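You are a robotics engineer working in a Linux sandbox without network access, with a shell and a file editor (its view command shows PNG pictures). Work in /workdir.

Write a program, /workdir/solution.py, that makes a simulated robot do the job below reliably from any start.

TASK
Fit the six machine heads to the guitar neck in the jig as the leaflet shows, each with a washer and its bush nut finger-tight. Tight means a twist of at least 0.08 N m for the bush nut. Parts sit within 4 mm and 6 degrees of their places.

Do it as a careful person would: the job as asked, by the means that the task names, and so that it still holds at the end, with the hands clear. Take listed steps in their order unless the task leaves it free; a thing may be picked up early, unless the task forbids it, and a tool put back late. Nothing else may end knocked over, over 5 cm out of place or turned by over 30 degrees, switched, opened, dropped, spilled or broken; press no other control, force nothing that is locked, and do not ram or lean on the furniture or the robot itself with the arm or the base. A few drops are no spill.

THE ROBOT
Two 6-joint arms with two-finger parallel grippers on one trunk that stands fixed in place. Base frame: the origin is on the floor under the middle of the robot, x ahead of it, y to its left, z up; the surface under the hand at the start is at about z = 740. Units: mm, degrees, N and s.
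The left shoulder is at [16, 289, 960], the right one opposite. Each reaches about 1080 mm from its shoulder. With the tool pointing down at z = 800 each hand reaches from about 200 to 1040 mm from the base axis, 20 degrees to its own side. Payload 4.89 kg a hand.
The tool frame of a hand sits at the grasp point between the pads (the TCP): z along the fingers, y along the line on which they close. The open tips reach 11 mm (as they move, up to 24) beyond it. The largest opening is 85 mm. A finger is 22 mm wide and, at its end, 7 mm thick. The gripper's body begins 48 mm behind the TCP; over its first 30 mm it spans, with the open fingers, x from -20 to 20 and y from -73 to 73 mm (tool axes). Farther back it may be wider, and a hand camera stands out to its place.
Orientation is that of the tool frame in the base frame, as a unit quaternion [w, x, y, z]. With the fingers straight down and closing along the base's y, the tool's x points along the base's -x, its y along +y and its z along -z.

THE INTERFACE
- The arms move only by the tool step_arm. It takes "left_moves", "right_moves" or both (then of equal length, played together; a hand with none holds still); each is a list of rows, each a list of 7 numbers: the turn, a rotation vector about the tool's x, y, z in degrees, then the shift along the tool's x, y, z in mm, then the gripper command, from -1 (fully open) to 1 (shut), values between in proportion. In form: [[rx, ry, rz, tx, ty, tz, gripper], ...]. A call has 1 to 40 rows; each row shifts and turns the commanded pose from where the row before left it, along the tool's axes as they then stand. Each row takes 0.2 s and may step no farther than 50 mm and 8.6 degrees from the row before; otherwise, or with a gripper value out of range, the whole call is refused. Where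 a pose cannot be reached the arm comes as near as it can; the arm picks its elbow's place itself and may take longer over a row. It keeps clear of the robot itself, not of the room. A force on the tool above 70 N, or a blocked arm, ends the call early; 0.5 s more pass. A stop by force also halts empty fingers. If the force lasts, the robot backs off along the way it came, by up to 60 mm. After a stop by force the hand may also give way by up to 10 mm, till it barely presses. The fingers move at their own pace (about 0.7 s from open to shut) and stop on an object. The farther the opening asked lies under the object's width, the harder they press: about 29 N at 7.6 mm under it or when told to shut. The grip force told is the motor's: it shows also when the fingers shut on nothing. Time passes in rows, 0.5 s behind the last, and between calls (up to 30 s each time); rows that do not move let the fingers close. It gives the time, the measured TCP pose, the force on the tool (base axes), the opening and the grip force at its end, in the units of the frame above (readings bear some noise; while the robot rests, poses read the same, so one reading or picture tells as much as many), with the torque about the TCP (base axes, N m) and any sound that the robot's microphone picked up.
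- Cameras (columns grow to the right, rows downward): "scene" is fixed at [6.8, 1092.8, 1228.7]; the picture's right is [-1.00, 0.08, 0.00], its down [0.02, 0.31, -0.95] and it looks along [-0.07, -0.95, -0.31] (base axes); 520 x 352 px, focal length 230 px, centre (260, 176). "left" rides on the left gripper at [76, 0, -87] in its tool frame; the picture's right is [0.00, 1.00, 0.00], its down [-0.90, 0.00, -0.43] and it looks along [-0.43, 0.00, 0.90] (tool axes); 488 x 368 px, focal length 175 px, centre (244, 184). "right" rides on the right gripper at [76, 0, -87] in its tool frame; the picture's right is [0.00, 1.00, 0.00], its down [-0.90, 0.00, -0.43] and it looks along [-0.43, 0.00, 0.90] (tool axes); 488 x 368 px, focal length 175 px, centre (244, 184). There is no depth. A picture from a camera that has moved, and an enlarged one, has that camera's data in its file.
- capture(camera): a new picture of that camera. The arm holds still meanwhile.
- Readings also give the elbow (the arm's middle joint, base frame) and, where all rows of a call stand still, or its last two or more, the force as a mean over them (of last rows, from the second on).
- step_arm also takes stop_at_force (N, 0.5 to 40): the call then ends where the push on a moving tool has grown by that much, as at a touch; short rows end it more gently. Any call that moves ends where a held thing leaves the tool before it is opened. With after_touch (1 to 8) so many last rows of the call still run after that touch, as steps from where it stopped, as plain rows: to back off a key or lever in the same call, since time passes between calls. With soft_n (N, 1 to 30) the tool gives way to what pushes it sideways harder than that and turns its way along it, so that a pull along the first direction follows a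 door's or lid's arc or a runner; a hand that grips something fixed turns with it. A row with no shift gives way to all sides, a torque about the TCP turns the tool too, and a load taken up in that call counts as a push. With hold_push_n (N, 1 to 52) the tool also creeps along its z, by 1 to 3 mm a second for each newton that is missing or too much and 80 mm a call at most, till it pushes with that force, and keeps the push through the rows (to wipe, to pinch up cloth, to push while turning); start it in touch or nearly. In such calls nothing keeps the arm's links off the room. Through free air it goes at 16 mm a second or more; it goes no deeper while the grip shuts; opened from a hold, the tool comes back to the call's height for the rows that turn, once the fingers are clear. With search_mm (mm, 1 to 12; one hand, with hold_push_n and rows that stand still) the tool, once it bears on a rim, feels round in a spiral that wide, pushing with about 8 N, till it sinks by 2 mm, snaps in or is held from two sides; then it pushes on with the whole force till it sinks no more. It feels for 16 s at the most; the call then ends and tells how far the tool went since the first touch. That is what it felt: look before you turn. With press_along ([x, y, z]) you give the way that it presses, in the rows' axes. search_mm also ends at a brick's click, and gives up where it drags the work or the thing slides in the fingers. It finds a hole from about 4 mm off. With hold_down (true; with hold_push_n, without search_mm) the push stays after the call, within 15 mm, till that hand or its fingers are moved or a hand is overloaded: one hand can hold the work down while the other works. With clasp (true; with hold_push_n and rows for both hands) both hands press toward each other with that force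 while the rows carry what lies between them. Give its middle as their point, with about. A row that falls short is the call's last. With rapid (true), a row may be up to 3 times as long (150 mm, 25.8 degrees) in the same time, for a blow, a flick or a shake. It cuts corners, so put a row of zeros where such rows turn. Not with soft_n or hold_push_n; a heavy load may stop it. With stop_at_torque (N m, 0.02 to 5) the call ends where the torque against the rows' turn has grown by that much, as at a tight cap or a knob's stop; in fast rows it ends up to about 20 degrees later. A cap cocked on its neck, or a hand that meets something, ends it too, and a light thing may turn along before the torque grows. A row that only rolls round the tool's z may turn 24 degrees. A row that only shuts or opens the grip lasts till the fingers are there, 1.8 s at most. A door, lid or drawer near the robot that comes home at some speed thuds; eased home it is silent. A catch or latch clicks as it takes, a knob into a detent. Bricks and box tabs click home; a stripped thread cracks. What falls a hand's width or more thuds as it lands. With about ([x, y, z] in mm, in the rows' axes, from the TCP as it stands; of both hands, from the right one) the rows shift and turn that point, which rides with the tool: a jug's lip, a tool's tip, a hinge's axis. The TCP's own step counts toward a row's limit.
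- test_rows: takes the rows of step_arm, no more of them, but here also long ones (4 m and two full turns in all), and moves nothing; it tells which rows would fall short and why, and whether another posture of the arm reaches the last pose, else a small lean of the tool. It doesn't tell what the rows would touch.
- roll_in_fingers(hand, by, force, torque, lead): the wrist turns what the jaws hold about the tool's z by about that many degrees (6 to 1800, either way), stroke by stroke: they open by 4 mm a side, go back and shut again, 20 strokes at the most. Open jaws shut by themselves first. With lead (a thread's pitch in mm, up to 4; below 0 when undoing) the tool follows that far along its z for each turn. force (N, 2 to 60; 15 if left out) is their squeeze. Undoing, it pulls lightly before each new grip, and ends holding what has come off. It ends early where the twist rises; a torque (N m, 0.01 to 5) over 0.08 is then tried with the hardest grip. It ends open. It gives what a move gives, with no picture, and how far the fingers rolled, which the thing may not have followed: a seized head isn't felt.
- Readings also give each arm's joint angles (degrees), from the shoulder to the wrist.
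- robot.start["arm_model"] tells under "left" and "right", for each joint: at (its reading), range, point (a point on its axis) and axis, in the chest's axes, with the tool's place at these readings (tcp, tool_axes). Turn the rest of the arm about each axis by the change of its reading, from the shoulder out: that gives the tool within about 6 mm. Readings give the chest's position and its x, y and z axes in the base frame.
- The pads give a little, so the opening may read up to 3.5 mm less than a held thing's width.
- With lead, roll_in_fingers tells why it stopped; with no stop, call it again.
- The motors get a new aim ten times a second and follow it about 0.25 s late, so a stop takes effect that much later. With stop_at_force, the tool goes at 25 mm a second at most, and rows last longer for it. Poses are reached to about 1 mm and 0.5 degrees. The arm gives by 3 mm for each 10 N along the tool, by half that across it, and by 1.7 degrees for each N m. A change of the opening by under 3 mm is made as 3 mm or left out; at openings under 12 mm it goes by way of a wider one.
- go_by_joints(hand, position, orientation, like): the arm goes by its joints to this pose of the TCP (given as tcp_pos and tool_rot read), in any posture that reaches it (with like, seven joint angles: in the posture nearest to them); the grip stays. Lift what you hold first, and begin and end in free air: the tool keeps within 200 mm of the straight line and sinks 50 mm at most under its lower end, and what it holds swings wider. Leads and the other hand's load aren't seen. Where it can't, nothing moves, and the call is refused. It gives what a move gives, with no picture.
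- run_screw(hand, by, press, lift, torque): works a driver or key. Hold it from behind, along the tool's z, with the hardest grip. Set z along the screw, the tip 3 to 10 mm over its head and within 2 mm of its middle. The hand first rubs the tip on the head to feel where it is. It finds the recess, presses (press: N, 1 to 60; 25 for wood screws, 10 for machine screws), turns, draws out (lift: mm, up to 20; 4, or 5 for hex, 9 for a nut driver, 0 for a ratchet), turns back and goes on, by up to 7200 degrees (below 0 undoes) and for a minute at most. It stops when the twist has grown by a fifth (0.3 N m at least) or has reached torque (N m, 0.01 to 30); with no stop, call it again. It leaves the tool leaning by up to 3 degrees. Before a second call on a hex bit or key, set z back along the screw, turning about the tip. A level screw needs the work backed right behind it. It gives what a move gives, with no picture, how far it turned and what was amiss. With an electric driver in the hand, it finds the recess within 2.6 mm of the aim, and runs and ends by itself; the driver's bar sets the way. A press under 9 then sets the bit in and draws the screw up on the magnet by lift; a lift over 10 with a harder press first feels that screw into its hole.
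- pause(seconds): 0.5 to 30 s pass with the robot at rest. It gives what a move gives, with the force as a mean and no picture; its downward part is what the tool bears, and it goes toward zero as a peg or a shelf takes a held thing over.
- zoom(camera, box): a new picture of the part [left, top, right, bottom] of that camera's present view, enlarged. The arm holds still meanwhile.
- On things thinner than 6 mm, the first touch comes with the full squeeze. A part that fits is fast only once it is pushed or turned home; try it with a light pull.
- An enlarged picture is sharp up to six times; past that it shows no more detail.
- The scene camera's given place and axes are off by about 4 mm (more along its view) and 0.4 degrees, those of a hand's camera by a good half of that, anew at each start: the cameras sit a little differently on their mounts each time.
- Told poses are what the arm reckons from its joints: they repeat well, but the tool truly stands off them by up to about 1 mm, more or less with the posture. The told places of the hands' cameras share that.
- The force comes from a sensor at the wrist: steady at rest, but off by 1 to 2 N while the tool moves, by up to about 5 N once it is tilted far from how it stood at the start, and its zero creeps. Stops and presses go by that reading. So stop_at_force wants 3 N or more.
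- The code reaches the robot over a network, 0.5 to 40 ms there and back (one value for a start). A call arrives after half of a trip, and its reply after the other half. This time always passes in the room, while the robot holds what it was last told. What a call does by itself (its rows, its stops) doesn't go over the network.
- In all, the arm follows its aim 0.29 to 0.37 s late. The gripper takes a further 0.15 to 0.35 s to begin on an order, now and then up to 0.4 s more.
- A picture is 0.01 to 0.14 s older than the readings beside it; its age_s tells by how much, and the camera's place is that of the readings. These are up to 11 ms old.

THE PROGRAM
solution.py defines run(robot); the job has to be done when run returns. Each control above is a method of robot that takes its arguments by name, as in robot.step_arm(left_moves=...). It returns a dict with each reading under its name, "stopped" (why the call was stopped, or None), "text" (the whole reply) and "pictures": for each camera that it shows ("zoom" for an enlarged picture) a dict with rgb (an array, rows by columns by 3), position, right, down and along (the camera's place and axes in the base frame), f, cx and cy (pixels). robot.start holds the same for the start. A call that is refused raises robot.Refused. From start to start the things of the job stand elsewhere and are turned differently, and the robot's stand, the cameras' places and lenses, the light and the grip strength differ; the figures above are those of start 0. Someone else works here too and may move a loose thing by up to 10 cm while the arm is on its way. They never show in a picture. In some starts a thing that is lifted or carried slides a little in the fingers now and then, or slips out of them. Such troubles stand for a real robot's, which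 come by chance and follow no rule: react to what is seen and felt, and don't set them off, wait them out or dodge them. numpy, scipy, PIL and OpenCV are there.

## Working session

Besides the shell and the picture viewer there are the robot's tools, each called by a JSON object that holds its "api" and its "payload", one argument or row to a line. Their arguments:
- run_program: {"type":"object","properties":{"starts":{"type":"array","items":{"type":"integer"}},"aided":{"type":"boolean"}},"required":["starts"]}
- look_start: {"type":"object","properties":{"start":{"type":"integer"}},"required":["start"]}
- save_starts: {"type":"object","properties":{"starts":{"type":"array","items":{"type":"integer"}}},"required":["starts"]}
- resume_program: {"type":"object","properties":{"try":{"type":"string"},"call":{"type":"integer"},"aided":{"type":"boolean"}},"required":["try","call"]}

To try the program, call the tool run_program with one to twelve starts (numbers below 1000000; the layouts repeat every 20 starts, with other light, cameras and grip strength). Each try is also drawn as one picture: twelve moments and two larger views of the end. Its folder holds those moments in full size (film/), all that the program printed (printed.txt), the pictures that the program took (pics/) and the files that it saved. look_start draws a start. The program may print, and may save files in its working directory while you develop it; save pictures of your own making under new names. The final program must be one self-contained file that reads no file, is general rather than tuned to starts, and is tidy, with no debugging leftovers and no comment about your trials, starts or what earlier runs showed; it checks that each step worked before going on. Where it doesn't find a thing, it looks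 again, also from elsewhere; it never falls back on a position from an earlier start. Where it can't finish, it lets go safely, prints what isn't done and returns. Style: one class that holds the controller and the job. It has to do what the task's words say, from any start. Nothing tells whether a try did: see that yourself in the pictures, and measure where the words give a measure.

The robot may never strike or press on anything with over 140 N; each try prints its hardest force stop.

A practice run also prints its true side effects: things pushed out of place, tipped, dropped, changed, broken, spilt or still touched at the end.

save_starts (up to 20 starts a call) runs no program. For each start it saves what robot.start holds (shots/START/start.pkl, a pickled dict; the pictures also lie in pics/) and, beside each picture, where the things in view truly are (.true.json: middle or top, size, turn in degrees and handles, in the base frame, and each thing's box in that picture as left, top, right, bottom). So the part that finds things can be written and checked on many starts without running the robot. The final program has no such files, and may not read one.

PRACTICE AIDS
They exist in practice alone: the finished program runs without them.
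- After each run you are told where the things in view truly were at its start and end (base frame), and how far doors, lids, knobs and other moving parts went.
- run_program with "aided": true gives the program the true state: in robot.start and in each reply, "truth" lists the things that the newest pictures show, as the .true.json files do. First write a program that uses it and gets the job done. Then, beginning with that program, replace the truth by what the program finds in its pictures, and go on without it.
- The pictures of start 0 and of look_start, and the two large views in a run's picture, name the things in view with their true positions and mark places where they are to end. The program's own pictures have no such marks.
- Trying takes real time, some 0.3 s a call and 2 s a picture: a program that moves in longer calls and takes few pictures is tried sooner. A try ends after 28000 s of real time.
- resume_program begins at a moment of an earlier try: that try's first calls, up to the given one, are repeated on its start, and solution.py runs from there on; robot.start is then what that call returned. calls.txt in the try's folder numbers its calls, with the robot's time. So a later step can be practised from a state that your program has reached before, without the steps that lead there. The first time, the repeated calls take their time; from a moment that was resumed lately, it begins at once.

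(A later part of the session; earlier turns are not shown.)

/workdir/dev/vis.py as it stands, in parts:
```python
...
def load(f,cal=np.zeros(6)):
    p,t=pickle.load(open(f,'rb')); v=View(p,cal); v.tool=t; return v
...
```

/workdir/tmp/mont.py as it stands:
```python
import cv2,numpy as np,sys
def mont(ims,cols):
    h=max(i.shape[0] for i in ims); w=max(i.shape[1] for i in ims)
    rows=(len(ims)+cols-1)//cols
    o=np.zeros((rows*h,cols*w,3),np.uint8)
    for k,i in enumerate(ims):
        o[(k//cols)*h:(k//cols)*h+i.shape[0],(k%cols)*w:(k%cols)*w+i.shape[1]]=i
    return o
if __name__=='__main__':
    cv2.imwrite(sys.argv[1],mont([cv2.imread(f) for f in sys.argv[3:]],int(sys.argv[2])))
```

View /workdir/tmp/a.png

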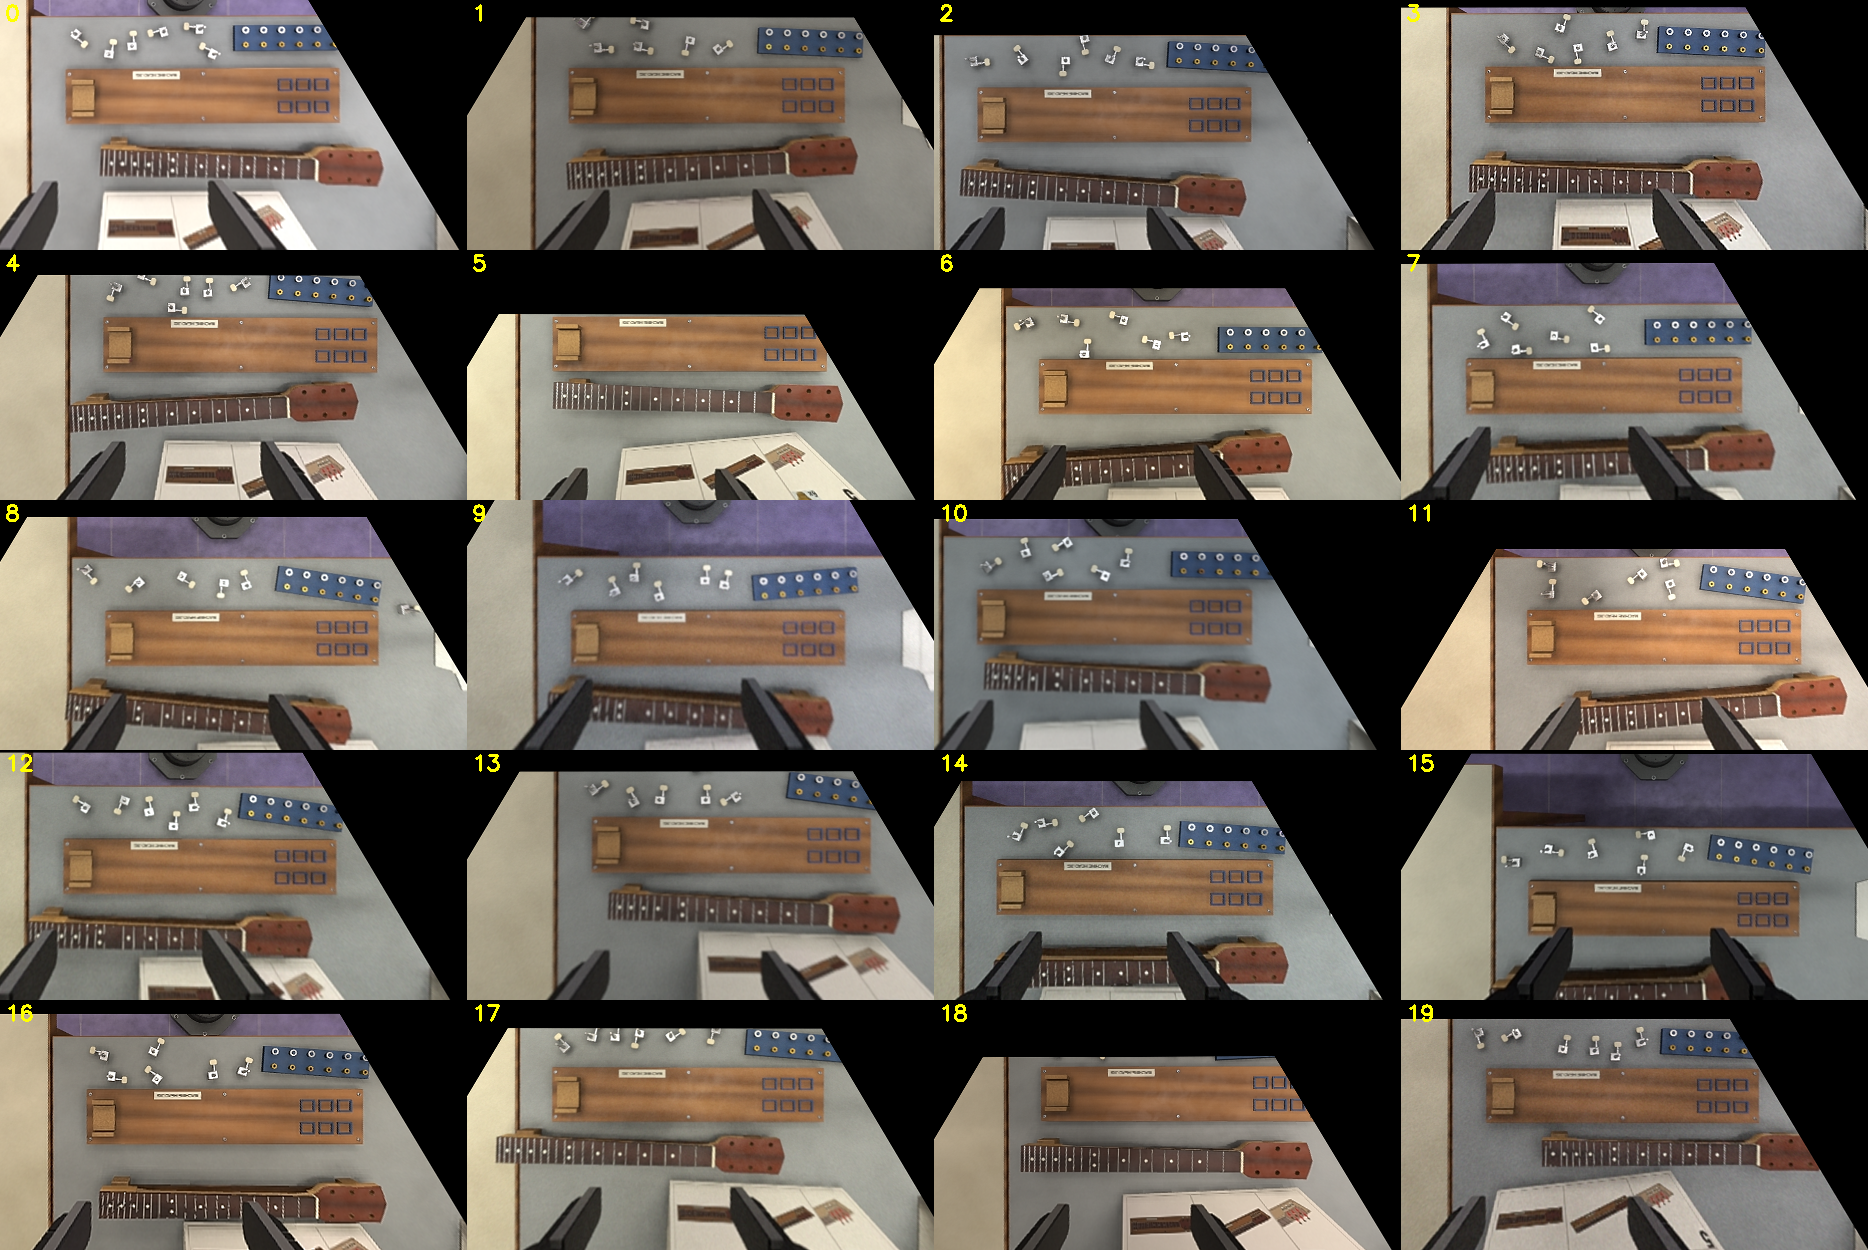

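```bash
cd /workdir; mkdir -p src; cat > src/a_core.py <<'E'
"""Fits six machine heads to a guitar neck in its jig, in the leaflet's order:
heads into the nests, the neck over their posts, the washers, the bush nuts.

Lengths are mm and angles degrees. A part's pose is [x, y, z, yaw, pitch, roll].
"""
from types import SimpleNamespace

import cv2
import numpy as np
from scipy import ndimage
from scipy.spatial.transform import Rotation

# The hand.
DOWN = np.diag([-1.0, 1.0, -1.0])
CAMERA_PLACE = np.array([75.7, 0.0, -86.3])
CAMERA_AXES = np.array([[0.0, -0.9028, -0.43], [1.0, 0.0, 0.0], [0.0, -0.43, 0.9028]])
TIP = 24.4                  # the nearly shut fingertips, beyond the TCP
OPENING = 85.0

# The jig, from the middle of its nests; the neck's holes lie on the same grid.
BENCH = 740.0
JIG_HEIGHT = 12.0
GRID = np.array([[x, y, 0.0] for x in (26.0, -26.0) for y in (43.0, 0.0, -43.0)])

# A machine head, from the foot of its post's axis.
HEAD_HEIGHT = 38.0
KEY = np.array([-30.0, 6.0, 5.5])


def turn(yaw, pitch=0.0, roll=0.0):
    return Rotation.from_euler("ZYX", [yaw, pitch, roll], degrees=True).as_matrix()


def wrap(angle, period=360.0):
    return (angle + period / 2) % period - period / 2


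def placed(pose, points):
    """Points of a part, in the base frame."""
    return np.asarray(points, float) @ turn(*pose[3:6]).T + pose[:3]


def solve(residual, start, pull, scales):
    """Robust least squares; pull holds each unknown toward its starting value."""
    x = np.array(start, float)
    hold = np.asarray(pull, float) ** 2 + 1e-6
    for scale in scales:
        r = residual(x)
        slope = np.column_stack([(residual(x + 1e-3 * e) - r) / 1e-3 for e in np.eye(len(x))])
        weighted = slope.T / (1 + (r / scale) ** 2) ** 2
        x -= np.linalg.solve(weighted @ slope + np.diag(hold), weighted @ r + hold * (x - start))
    return x


# Pictures. A view has rgb, its camera's place and axes, f and the principal point.

def remounted(view, mount):
    """The view with its camera shifted and turned by the mount's error."""
    tilt = Rotation.from_rotvec(mount[3:], degrees=True).as_matrix()
    return SimpleNamespace(**{**vars(view), "place": view.told_place + view.told_axes @ mount[:3],
                              "axes": view.told_axes @ tilt})


def project(view, points):
    q = (np.asarray(points, float) - view.place) @ view.axes
    return view.f * q[..., :2] / np.maximum(q[..., 2:], 1.0) + view.centre


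def rays(view, pixels):
    q = (pixels - view.centre) / view.f
    return np.column_stack([q, np.ones(len(q))]) @ view.axes.T


def sample(view, image, points):
    """The image's values where it shows these points; NaN beyond its border."""
    uv = project(view, points).astype(np.float32)
    if uv.ndim == 2:
        return sample(view, image, np.asarray(points)[None])[0]
    return cv2.remap(image, uv[..., 0], uv[..., 1], cv2.INTER_LINEAR, borderValue=[np.nan] * 4)


def plan(view, image, middle, half, step):
    """The image as a map of the level plane through middle, and each cell's point."""
    xs, ys = (middle[i] + np.arange(-half[i], half[i], step) for i in (0, 1))
    cells = np.stack([*np.meshgrid(xs, ys, indexing="ij"), np.full((len(xs), len(ys)), middle[2])], -1)
    return sample(view, image, cells), cells


def best_matches(image, cells, pattern, half, yaws, count=1, apart=20.0):
    """Where a map looks most like pattern(x, y), which is NaN where it doesn't matter."""
    step = cells[1, 0, 0] - cells[0, 0, 0]
    known = np.isfinite(image)
    if not known.any():
        return []
    image = np.where(known, image, np.median(image[known])).astype(np.float32)
    top, top_yaw = np.full(image.shape, -1.0), np.zeros(image.shape)
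    n = np.ceil(np.array(half) / step).astype(int)
    gx, gy = np.mgrid[-n[0]:n[0] + 1, -n[1]:n[1] + 1] * step
    floor = (0.15 * image.std()) ** 2
    for yaw in yaws:
        c, s = np.cos(np.radians(yaw)), np.sin(np.radians(yaw))
        shape = pattern(c * gx + s * gy, c * gy - s * gx)
        used = np.isfinite(shape)
        shape = np.where(used, (shape - np.nanmean(shape)) / np.nanstd(shape), 0.0)
        mean, square, cross = (cv2.filter2D(a, -1, (k / used.sum()).astype(np.float32))
                               for a, k in ((image, used), (image ** 2, used), (image, shape)))
        score = cross / np.sqrt(np.maximum(square - mean ** 2, 0) + floor + 1e-12)
        top_yaw[score > top] = yaw
        top = np.maximum(top, score)
    top[~known] = -1
    found = []
    for _ in range(count):
        at = np.unravel_index(top.argmax(), top.shape)
        found.append((top[at], np.r_[cells[at], top_yaw[at], 0.0, 0.0]))
        top[np.linalg.norm(cells - cells[at], axis=-1) < apart] = -1
    return found


# Outlines. A row is [x, y, outward x, outward y, z if that side faces the camera, z if not].

def circle(radius, heights=(0.0, 0.0), count=48, at=(0.0, 0.0), hollow=False):
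    a = np.linspace(0, 2 * np.pi, count, endpoint=False)
    out = np.column_stack([np.cos(a), np.sin(a)])
    return np.column_stack([radius * out + at[:2], -out if hollow else out, np.tile(heights, (count, 1))])


def rectangle(half, heights, at=(0.0, 0.0), hollow=False, count=8):
    rows = []
    for nx, ny in ((1, 0), (-1, 0), (0, 1), (0, -1)):
        for t in np.linspace(-0.8, 0.8, count):
            sign = -1 if hollow else 1
            rows.append([at[0] + half[0] * (nx or t), at[1] + half[1] * (ny or t), sign * nx, sign * ny, *heights])
    return np.array(rows)


def oval(half, power, at, count=72):
    a = np.linspace(0, 2 * np.pi, count, endpoint=False)
    way = np.column_stack([np.cos(a), np.sin(a)])
    points = way / (np.abs(way / half) ** power).sum(1, keepdims=True) ** (1 / power)
    out = np.sign(points) * np.abs(points / half) ** (power - 1) / half
    out /= np.linalg.norm(out, axis=1, keepdims=True)
    return np.column_stack([points + at[:2], out, np.full((count, 2), at[2])])


def trace(view, image, outline, pose, reach):
    """Finds, across each outline point, where the image falls most steeply outward."""
    eye = (view.place - pose[:3]) @ turn(*pose[3:])
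    facing = ((eye[:2] - outline[:, :2]) * outline[:, 2:4]).sum(1) > 0
    points = np.column_stack([outline[:, :2], np.where(facing, outline[:, 4], outline[:, 5])])
    normals = np.column_stack([outline[:, 2:4], np.zeros(len(outline))])
    step = np.linalg.norm(eye) / view.f / 2
    n = int(reach / step) + 3
    offsets = np.arange(-n, n + 1) * step
    profile = sample(view, image, placed(pose, points[:, None] + offsets[:, None] * normals[:, None]))
    fall = np.nan_to_num(-ndimage.gaussian_filter1d(profile, 1.6, axis=1, order=1, mode="nearest"))
    peak = fall[:, 1:-1].argmax(1) + 1
    before, most, after = (fall[np.arange(len(fall)), peak + i] for i in (-1, 0, 1))
    good = (most >= before) & (most >= after) & (most > max(1e-9, 0.2 * np.percentile(most, 75)))
    shift = offsets[peak] + step * 0.5 * (before - after) / np.minimum(before - 2 * most + after, -1e-12)
    pixels = project(view, placed(pose, points + shift[:, None] * normals))
    return points[good], normals[good], pixels[good]


def gaps(view, edges, pose):
    """How far the traced edges lie outside the outline of a part at this pose."""
    points, normals, pixels = edges
    axes = turn(*pose[3:6])
    eye, way = (view.place - pose[:3]) @ axes, rays(view, pixels) @ axes
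    hits = eye + way * ((points[:, 2] - eye[2]) / way[:, 2])[:, None]
    return ((hits - points) * normals).sum(1)


def fit(view, image, outline, pose, reaches, pull):
    """The pose that lays the outline on the picture's edges, and the share of it that is met."""
    first, pose = np.array(pose, float), np.array(pose, float)
    for reach in reaches:
        edges = trace(view, image, outline, pose, reach)
        if len(edges[0]) < 8:
            return first, 0.0
        pose = solve(lambda p: gaps(view, edges, p), pose, pull, (reach, reach / 2, reach / 4))
    slack = max(0.3, 0.8 * np.linalg.norm(view.place - pose[:3]) / view.f)
    return pose, np.sum(np.abs(gaps(view, edges, pose)) < slack) / len(outline)


def blueness(rgb):
    return (rgb[..., 2] - rgb[..., 0]) / (rgb[..., 2] + rgb[..., 0] + 20)


def nests_pattern(x, y):
    x, y = np.abs(np.abs(x) - 26), np.abs(y - 43 * np.clip(np.round(y / 43), -1, 1))
    edge = np.maximum(x - 14.4, y - 16.4)
    return np.where(edge < 8, (edge < 0) & (edge > -4), np.nan)


NEST_RIMS = np.vstack([rectangle((14.4, 16.4), (0, 2), at) for at in GRID])
NESTS = np.vstack([NEST_RIMS] + [rectangle((10.4, 12.4), (0, 1), at, hollow=True) for at in GRID])
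KEY_OUTLINE = oval((6.6, 9.05), 3.0, KEY)
KEY_OUTLINE = KEY_OUTLINE[(KEY_OUTLINE[:, 2] < 0) | (np.abs(KEY_OUTLINE[:, 1] - KEY[1]) > 3)]
FIXED = 1e3
LEVEL = (0, 0, 0.05, 0, FIXED, FIXED)
FLAT = (0, 0, FIXED, 0, FIXED, FIXED)
E
cat > dev/off.py <<'E'
import sys,pickle,json,glob,os
sys.path.insert(0,'/workdir/tmp')
from mont import mont
exec(open('/workdir/src/a_core.py').read())
np.set_printoptions(precision=3,suppress=True,linewidth=200)
def mkview(p,tcp=None,mount=np.zeros(6),gain=1):
    U,_,Vt=np.linalg.svd(np.column_stack([p['right'],p['down'],p['along']])); A=U@Vt
    place=np.array(p['position'],float) if tcp is None else np.array(tcp)+A@CAMERA_AXES.T@CAMERA_PLACE
    return remounted(SimpleNamespace(rgb=(p['rgb']*gain).astype(np.float32),f=p['f'],centre=np.array([p['cx'],p['cy']])-0.5,told_place=place,told_axes=A),mount)
def loadv(f,mount=np.zeros(6)):
    p,t=pickle.load(open(f,'rb')); return mkview(p,t[0],mount)
def draw(view,outline,pose,s=1,im=None,col=(0,0,255)):
    if im is None: im=cv2.resize(np.clip(view.rgb[...,::-1],0,255).astype(np.uint8),None,fx=s,fy=s,interpolation=cv2.INTER_CUBIC)
    eye=(view.place-pose[:3])@turn(*pose[3:]); facing=((eye[:2]-outline[:,:2])*outline[:,2:4]).sum(1)>0
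    P=np.column_stack([outline[:,:2],np.where(facing,outline[:,4],outline[:,5])])
    for u in project(view,placed(pose,P)): cv2.circle(im,tuple(int(a) for a in ((u+.5)*s)),1 if s>1 else 0,col,-1)
    return im
E
cat > tmp/t9.py <<'E'
exec(open('/workdir/dev/off.py').read())
import time
for s in range(20):
    d=pickle.load(open(f'shots/{s}/start.pkl','rb'))
    for h in ('right','left'):
        v=mkview(d['pictures'][h]); t=time.time()
        m,c=plan(v,blueness(v.rgb),(620,50,753),(250,400),2.0)
        r=best_matches(m,c,nests_pattern,(60,75),range(-15,16,5),2,80)
        p,q=fit(v,blueness(v.rgb),NESTS,r[0][1],(4,3,2),LEVEL)
        print(s,h,round(r[0][0],2),round(r[1][0],2),r[0][1][:4],p[:4],round(q,2),round(time.time()-t,2))
E
python3 tmp/t9.py
```

```text
0 right 0.65 0.27 [548.  60. 753.   0.] [548.392  56.4   755.286   0.507] 0.75 0.18
0 left 0.74 0.32 [548.  54. 753.   0.] [545.485  56.695 762.641   0.171] 0.96 0.18
1 right 0.72 0.3 [548. 152. 753.   0.] [547.502 147.848 757.812   0.42 ] 0.77 0.14
1 left 0.74 0.3 [548. 158. 753.   0.] [547.602 160.5   756.647   0.249] 0.86 0.15
2 right 0.74 0.32 [594.   6. 753.   0.] [593.718   1.468 757.993  -0.026] 0.85 0.14
2 left 0.74 0.29 [596.   8. 753.   0.] [595.631   9.635 758.451   0.072] 0.9 0.15
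3 right 0.72 0.31 [544. 116. 753.   0.] [543.132 106.138 763.054   0.122] 0.99 0.14
3 left 0.71 0.27 [546. 108. 753.   0.] [545.325 109.916 762.685   0.055] 0.69 0.13
4 right 0.73 0.32 [548. 150. 753.   0.] [548.152 149.877 752.954  -0.093] 0.85 0.14
4 left 0.79 0.34 [542. 158. 753.   0.] [542.473 157.808 751.529   0.027] 1.0 0.14
5 right 0.77 0.36 [546. 108. 753.   0.] [545.8   105.763 754.249  -0.21 ] 0.95 0.14
5 left 0.71 0.27 [548. 106. 753.   0.] [545.754 108.284 760.156  -0.073] 0.71 0.14
6 right 0.73 0.31 [646. 152. 753.   0.] [647.444 154.763 749.654   0.134] 0.78 0.14
6 left 0.71 0.27 [648. 158. 753.   0.] [644.71  160.369 760.007  -0.11 ] 0.72 0.14
7 right 0.69 0.27 [642.  62. 753.   0.] [638.864  52.869 761.562   0.254] 0.82 0.14
7 left 0.66 0.22 [648.  54. 753.   0.] [641.997  57.488 765.207   0.07 ] 0.63 0.14
8 right 0.65 0.26 [648. 154. 753.   0.] [645.99  148.726 758.045   0.275] 0.74 0.14
8 left 0.73 0.31 [648. 154. 753.   0.] [646.527 155.305 756.126  -0.434] 0.98 0.14
9 right 0.6 0.2 [648. 154. 753.   0.] [642.771 143.222 764.397   0.004] 0.64 0.14
9 left 0.73 0.29 [650. 158. 753.   0.] [649.811 160.154 756.81   -0.23 ] 0.83 0.14
10 right 0.67 0.25 [600.   8. 753.   0.] [599.414   1.437 759.511   0.269] 0.7 0.14
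10 left 0.7 0.25 [596.   8. 753.   0.] [592.847  10.886 759.851  -0.081] 0.76 0.14
11 right 0.75 0.33 [646. 206. 753.   0.] [646.147 204.765 752.738   0.239] 0.98 0.14
11 left 0.75 0.31 [644. 210. 753.   0.] [643.922 211.274 755.028   0.063] 0.86 0.14
12 right 0.65 0.24 [598.  52. 753.   0.] [598.365  49.004 755.464   0.19 ] 0.71 0.14
12 left 0.8 0.34 [598.  56. 753.   0.] [597.384  56.503 754.41   -0.097] 1.0 0.14
13 right 0.7 0.28 [548. 212. 753.   0.] [548.351 202.843 762.283   0.048] 0.75 0.14
13 left 0.74 0.31 [548. 206. 753.   0.] [548.162 211.827 759.224  -0.001] 0.83 0.14
14 right 0.73 0.3 [648.  58. 753.   0.] [646.274  52.961 756.873  -0.012] 0.9 0.14
14 left 0.77 0.34 [650.  54. 753.   0.] [649.688  56.831 754.939  -0.197] 1.0 0.14
15 right 0.63 0.22 [698. 202. 753.   0.] [695.281 197.941 758.218   0.038] 0.67 0.14
15 left 0.67 0.25 [696. 206. 753.   0.] [693.821 209.475 763.025  -0.065] 0.65 0.14
16 right 0.72 0.3 [598. 114. 753.   0.] [597.393 107.853 759.092   0.075] 0.8 0.14
16 left 0.71 0.29 [594. 108. 753.   0.] [592.499 110.747 756.648   0.126] 0.83 0.15
17 right 0.72 0.32 [546. 102. 753.   0.] [546.507 103.16  751.386  -0.166] 0.94 0.15
17 left 0.69 0.26 [546. 108. 753.   0.] [545.696 113.031 761.871  -0.087] 0.69 0.14
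18 right 0.65 0.35 [544. 160. 753.   0.] [545.172 155.884 755.456   0.   ] 0.77 0.15
18 left 0.65 0.23 [548. 158. 753.   0.] [545.278 161.895 761.845  -0.027] 0.6 0.15
19 right 0.7 0.29 [548. 104. 753.   0.] [547.54   99.127 756.476   0.152] 0.81 0.17
19 left 0.71 0.27 [544. 110. 753.   0.] [542.56  112.009 757.164  -0.188] 0.77 0.16
```

```bash
cd /workdir; cat > src/b_heads.py <<'E'


def creaminess(rgb):
    red, green, blue = np.moveaxis(rgb, -1, 0)
    return (red + green - 2 * blue) / (red + green + 2 * blue + 20)


def key_pattern(x, y):
    edge = (np.abs(x / 6.6) ** 3 + np.abs(y / 9.05) ** 3) ** (1 / 3)
    return np.where(edge < 1.7, edge < 1, np.nan)


def body_evidence(view, pose):
    """How much the picture differs from the bare bench where a head's shaft and body would be."""
    green = cv2.GaussianBlur(view.rgb[..., 1], (0, 0), 0.7)
    body = np.mgrid[-9:10:1.5, -11:12:1.5, 9:10].reshape(3, -1).T
    shaft = np.mgrid[-20:-10:1.5, 3:9.1:0.75, 7:8].reshape(3, -1).T
    spreads = []
    for points in (body, shaft):
        values = sample(view, green, placed(pose, points))
        if np.isnan(values).mean() > 0.3:
            return 0.0
        spreads.append(np.nanstd(values) / np.nanmean(values))
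    return float(np.sqrt(np.prod(spreads)))


def heads_in(view, middle, half, count):
    """Poses of the upright machine heads on the level surface round middle."""
    level = np.r_[middle[:2], middle[2] + KEY[2]]
    step = max(0.7, (view.place[2] - level[2]) / view.f)
    rgb, cells = plan(view, cv2.GaussianBlur(view.rgb, (0, 0), 0.8), level, half, step)
    cream = creaminess(rgb)
    likeness = np.clip(cream, 0, 0.07) * np.clip((0.24 - cream) / 0.1, 0, 1) * np.sqrt(np.maximum(rgb[..., 1], 0))
    found = []
    for score, key in best_matches(likeness, cells, key_pattern, (16, 16), range(0, 180, 15), count):
        if score < 0.4:
            break
        ways = [np.r_[key[:3] - turn(yaw) @ KEY, yaw, 0, 0] for yaw in key[3] + np.arange(0, 360, 15)]
        ways = [way for way in ways if abs(wrap(way[3] - key[3], 180)) < 31]
        pose = max(ways, key=lambda way: body_evidence(view, way))
        pose, met = fit_key(view, pose, (2.5, 1.5, 1.0), FLAT)
        found.append((pose, score, met, body_evidence(view, pose)))
    return found


def fit_key(view, pose, reaches, pull):
    """Fits a head by its key, turning about the key's middle."""
    outline = KEY_OUTLINE - [*KEY[:2], 0, 0, KEY[2], KEY[2]]
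    key, met = fit(view, view.rgb[..., 1], outline, np.r_[placed(pose, KEY), pose[3:]], reaches, pull)
    return np.r_[placed(key, -KEY), key[3:]], met
E
sed -i "s#exec(open('/workdir/src/a_core.py').read())#for _f in sorted(glob.glob('/workdir/src/[a-m]_*.py')): exec(open(_f).read())#" dev/off.py
cat > tmp/t10.py <<'E'
exec(open('/workdir/dev/off.py').read())
import time
def gain(v,J):
    m,c=plan(v,v.rgb,(J[0]-120,J[1]-250,740),(50,250),3.0); g=np.nanmedian(m.reshape(-1,3),0); return g.mean()/g
def truth(s):
    T=json.load(open(f'shots/{s}/pics/000_right.true.json'))['things']
    return [np.r_[np.array(t['centre'][:2])+turn(t['yaw']-90)[:2,:2]@[13.3,-1.5],t['yaw']-90] for t in T if t['name']=='machine head']
for s in range(20):
    d=pickle.load(open(f'shots/{s}/start.pkl','rb'))
    v=mkview(d['pictures']['right']); t=time.time()
    m,c=plan(v,blueness(v.rgb),(620,50,753),(250,400),2.0)
    J=best_matches(m,c,nests_pattern,(60,75),range(-15,16,5),2,80)[0][1]
    g=gain(v,J)
    if np.isnan(g).any(): continue
    v=mkview(d['pictures']['right'],gain=g)
    F=heads_in(v,(J[0]-120,J[1]-250,740),(110,520),12); T=truth(s)
    out=[]
    for p,sc,met,ev in F:
        e=[np.linalg.norm(p[:2]-t[:2]) for t in T]; k=np.argmin(e)
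        out.append(('+' if e[k]<15 else '-')+'%.2f/%.2f/%.2f'%(sc,met,ev)+('(%d)'%wrap(p[3]-T[k][2]) if e[k]<15 else ''))
    print(s,g,' '.join(out),round(time.time()-t,2))
E
python3 tmp/t10.py
```

```text
0 [0.992 1.    1.009] +0.86/1.00/0.15(0) +0.85/1.00/0.16(0) +0.84/1.00/0.14(2) +0.83/1.00/0.17(-4) +0.82/1.00/0.14(0) +0.82/1.00/0.13(1) -0.79/0.30/0.03 -0.73/0.33/0.03 -0.69/0.35/0.07 -0.65/0.63/0.10 -0.60/0.63/0.10 -0.59/0.65/0.08 0.36
1 [0.968 0.986 1.05 ] +0.88/1.00/0.17(0) +0.86/1.00/0.19(0) +0.86/1.00/0.16(-1) +0.85/1.00/0.18(-2) +0.81/0.68/0.24(1) -0.74/0.54/0.04 -0.72/0.29/0.05 -0.71/0.62/0.12 -0.64/0.37/0.04 -0.64/0.32/0.11 -0.62/0.27/0.00 -0.61/0.52/0.05 0.35
2 [1.01  0.995 0.995] +0.90/1.00/0.19(0) +0.87/1.00/0.28(5) +0.86/1.00/0.24(-2) +0.86/1.00/0.21(3) +0.85/1.00/0.25(0) +0.82/1.00/0.24(1) -0.77/0.46/0.04 -0.71/0.35/0.10 -0.68/0.27/0.13 -0.65/0.56/0.05 -0.56/0.57/0.10 -0.56/0.62/0.02 0.35
3 [1.    0.994 1.005] +0.86/1.00/0.22(0) +0.85/1.00/0.22(-1) +0.84/1.00/0.22(0) +0.84/1.00/0.19(-2) +0.82/1.00/0.27(3) +0.80/1.00/0.22(-1) -0.76/0.57/0.10 -0.76/0.40/0.04 -0.74/0.57/0.15 -0.70/0.62/0.13 -0.69/0.27/0.13 -0.68/0.57/0.11 0.35
4 [0.988 0.988 1.025] +0.90/0.65/0.23(2) +0.90/1.00/0.20(-1) +0.89/1.00/0.27(-7) +0.89/1.00/0.00(5) +0.89/1.00/0.21(0) +0.85/1.00/0.25(1) -0.72/0.44/0.05 -0.67/0.29/0.05 -0.66/0.33/0.04 -0.61/0.24/0.00 -0.54/0.57/0.15 -0.54/0.75/0.17 0.37
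5 [0.96  0.978 1.068] -0.70/0.38/0.05 -0.65/0.33/0.04 -0.65/0.35/0.15 -0.65/0.52/0.05 -0.64/0.56/0.06 -0.60/0.27/0.02 -0.60/0.57/0.05 -0.60/0.78/0.04 -0.57/0.63/0.05 -0.56/0.32/0.06 -0.56/0.16/0.03 -0.55/0.27/0.03 0.39
6 [0.946 0.971 1.095] +0.85/1.00/0.25(-3) +0.85/1.00/0.28(-1) +0.83/0.89/0.26(-5) +0.83/1.00/0.27(-2) +0.82/0.86/0.19(-3) +0.79/1.00/0.24(6) -0.66/0.38/0.04 -0.65/0.43/0.04 -0.64/0.38/0.10 -0.62/0.21/0.12 -0.59/0.59/0.11 -0.58/0.56/0.10 0.38
7 [1.001 0.985 1.015] +0.87/1.00/0.21(5) +0.86/1.00/0.18(-2) +0.84/1.00/0.15(2) +0.84/1.00/0.16(2) +0.84/1.00/0.20(0) -0.78/0.57/0.16 +0.77/1.00/0.20(3) -0.72/0.30/0.12 -0.69/0.35/0.10 -0.67/0.62/0.10 -0.60/0.65/0.13 -0.60/0.63/0.12 0.39
8 [0.979 0.982 1.041] +0.85/1.00/0.14(0) -0.84/0.46/0.05 +0.84/1.00/0.19(-7) -0.83/0.65/0.14 +0.83/1.00/0.20(-10) +0.82/1.00/0.18(0) -0.81/0.40/0.06 -0.71/0.32/0.12 -0.71/0.63/0.09 -0.70/0.40/0.13 -0.68/0.63/0.12 -0.64/0.60/0.09 0.37
9 [1.025 0.998 0.978] +0.85/1.00/0.11(-1) +0.84/1.00/0.12(2) +0.84/1.00/0.13(5) +0.84/1.00/0.13(5) -0.81/0.68/0.10 +0.80/1.00/0.09(-2) -0.79/0.70/0.09 +0.79/1.00/0.13(-6) -0.76/0.68/0.10 -0.72/0.71/0.12 -0.71/0.75/0.11 -0.70/0.29/0.12 0.36
10 [1.044 0.987 0.972] +0.87/1.00/0.14(0) +0.86/1.00/0.18(2) +0.84/1.00/0.14(-1) +0.84/1.00/0.14(1) +0.84/1.00/0.18(-3) +0.83/1.00/0.12(0) -0.82/0.37/0.08 -0.71/0.46/0.05 -0.69/0.37/0.05 -0.65/0.70/0.09 -0.63/0.63/0.14 -0.63/0.38/0.03 0.36
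11 [0.946 1.001 1.059] +0.85/1.00/0.27(-1) +0.83/1.00/0.27(0) +0.83/1.00/0.17(1) -0.74/0.57/0.04 -0.72/0.49/0.05 -0.72/0.59/0.09 -0.71/0.57/0.09 +0.71/1.00/0.19(-2) -0.69/0.60/0.05 -0.65/0.46/0.11 -0.60/0.56/0.10 -0.59/0.35/0.06 0.41
12 [0.987 0.976 1.039] +0.86/1.00/0.14(0) +0.86/1.00/0.16(-2) +0.85/1.00/0.15(0) +0.85/1.00/0.21(-7) +0.84/0.98/0.17(-7) +0.83/1.00/0.17(3) -0.81/0.41/0.05 -0.73/0.37/0.03 -0.69/0.67/0.13 -0.66/0.40/0.07 -0.62/0.67/0.13 -0.61/0.63/0.12 0.37
13 [0.995 0.985 1.02 ] +0.87/1.00/0.17(-1) +0.87/1.00/0.16(-1) +0.86/1.00/0.16(-1) +0.84/1.00/0.17(0) +0.83/1.00/0.19(-2) -0.71/0.33/0.05 -0.68/0.46/0.03 -0.67/0.30/0.03 -0.63/0.24/0.11 -0.60/0.62/0.06 -0.59/0.37/0.06 -0.59/0.54/0.07 0.37
14 [1.022 0.985 0.994] +0.88/1.00/0.30(-5) +0.88/1.00/0.27(-4) +0.87/1.00/0.22(-6) +0.87/1.00/0.20(-3) +0.86/1.00/0.26(1) +0.85/1.00/0.23(0) -0.79/0.43/0.07 -0.72/0.63/0.11 -0.69/0.40/0.11 -0.66/0.35/0.05 -0.60/0.37/0.04 -0.59/0.46/0.07 0.4
15 [1.022 0.98  0.998] +0.85/0.98/0.21(7) +0.85/1.00/0.20(0) +0.85/1.00/0.15(-2) +0.84/1.00/0.17(-4) -0.84/1.00/0.29 -0.81/0.65/0.07 -0.80/0.40/0.13 +0.79/1.00/0.24(6) -0.76/0.67/0.12 -0.72/0.67/0.07 -0.70/0.41/0.17 -0.68/0.30/0.11 0.36
16 [0.959 0.986 1.061] +0.84/1.00/0.23(-2) +0.84/1.00/0.25(-2) +0.83/1.00/0.30(0) +0.82/1.00/0.21(-2) +0.81/1.00/0.22(-4) +0.76/1.00/0.25(0) -0.75/0.57/0.13 -0.74/0.51/0.05 -0.73/0.57/0.14 -0.72/0.25/0.06 -0.68/0.59/0.10 -0.68/0.57/0.10 0.34
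17 [0.971 0.977 1.056] +0.89/0.65/0.25(-3) +0.88/1.00/0.22(-2) +0.88/1.00/0.16(1) +0.87/1.00/0.00(0) -0.72/0.46/0.05 -0.64/0.33/0.08 -0.60/0.27/0.08 -0.58/0.41/0.06 -0.58/0.62/0.09 -0.58/0.59/0.12 -0.57/0.51/0.04 -0.56/0.73/0.10 0.4
18 [0.964 0.992 1.048] -0.71/0.40/0.05 -0.64/0.76/0.06 -0.64/0.33/0.06 -0.64/0.33/0.05 -0.61/0.27/0.14 -0.59/0.30/0.12 -0.59/0.75/0.19 -0.59/0.49/0.02 -0.59/0.75/0.21 -0.55/0.94/0.06 -0.53/0.32/0.06 -0.52/0.27/0.00 0.4
19 [0.993 0.999 1.008] +0.89/1.00/0.22(-5) +0.88/1.00/0.23(5) +0.86/1.00/0.19(0) +0.86/1.00/0.24(-6) +0.86/1.00/0.22(-3) +0.86/1.00/0.22(2) -0.76/0.49/0.10 -0.71/0.33/0.05 -0.70/0.25/0.10 -0.63/0.32/0.06 -0.60/0.25/0.06 -0.56/0.62/0.19 0.36
```

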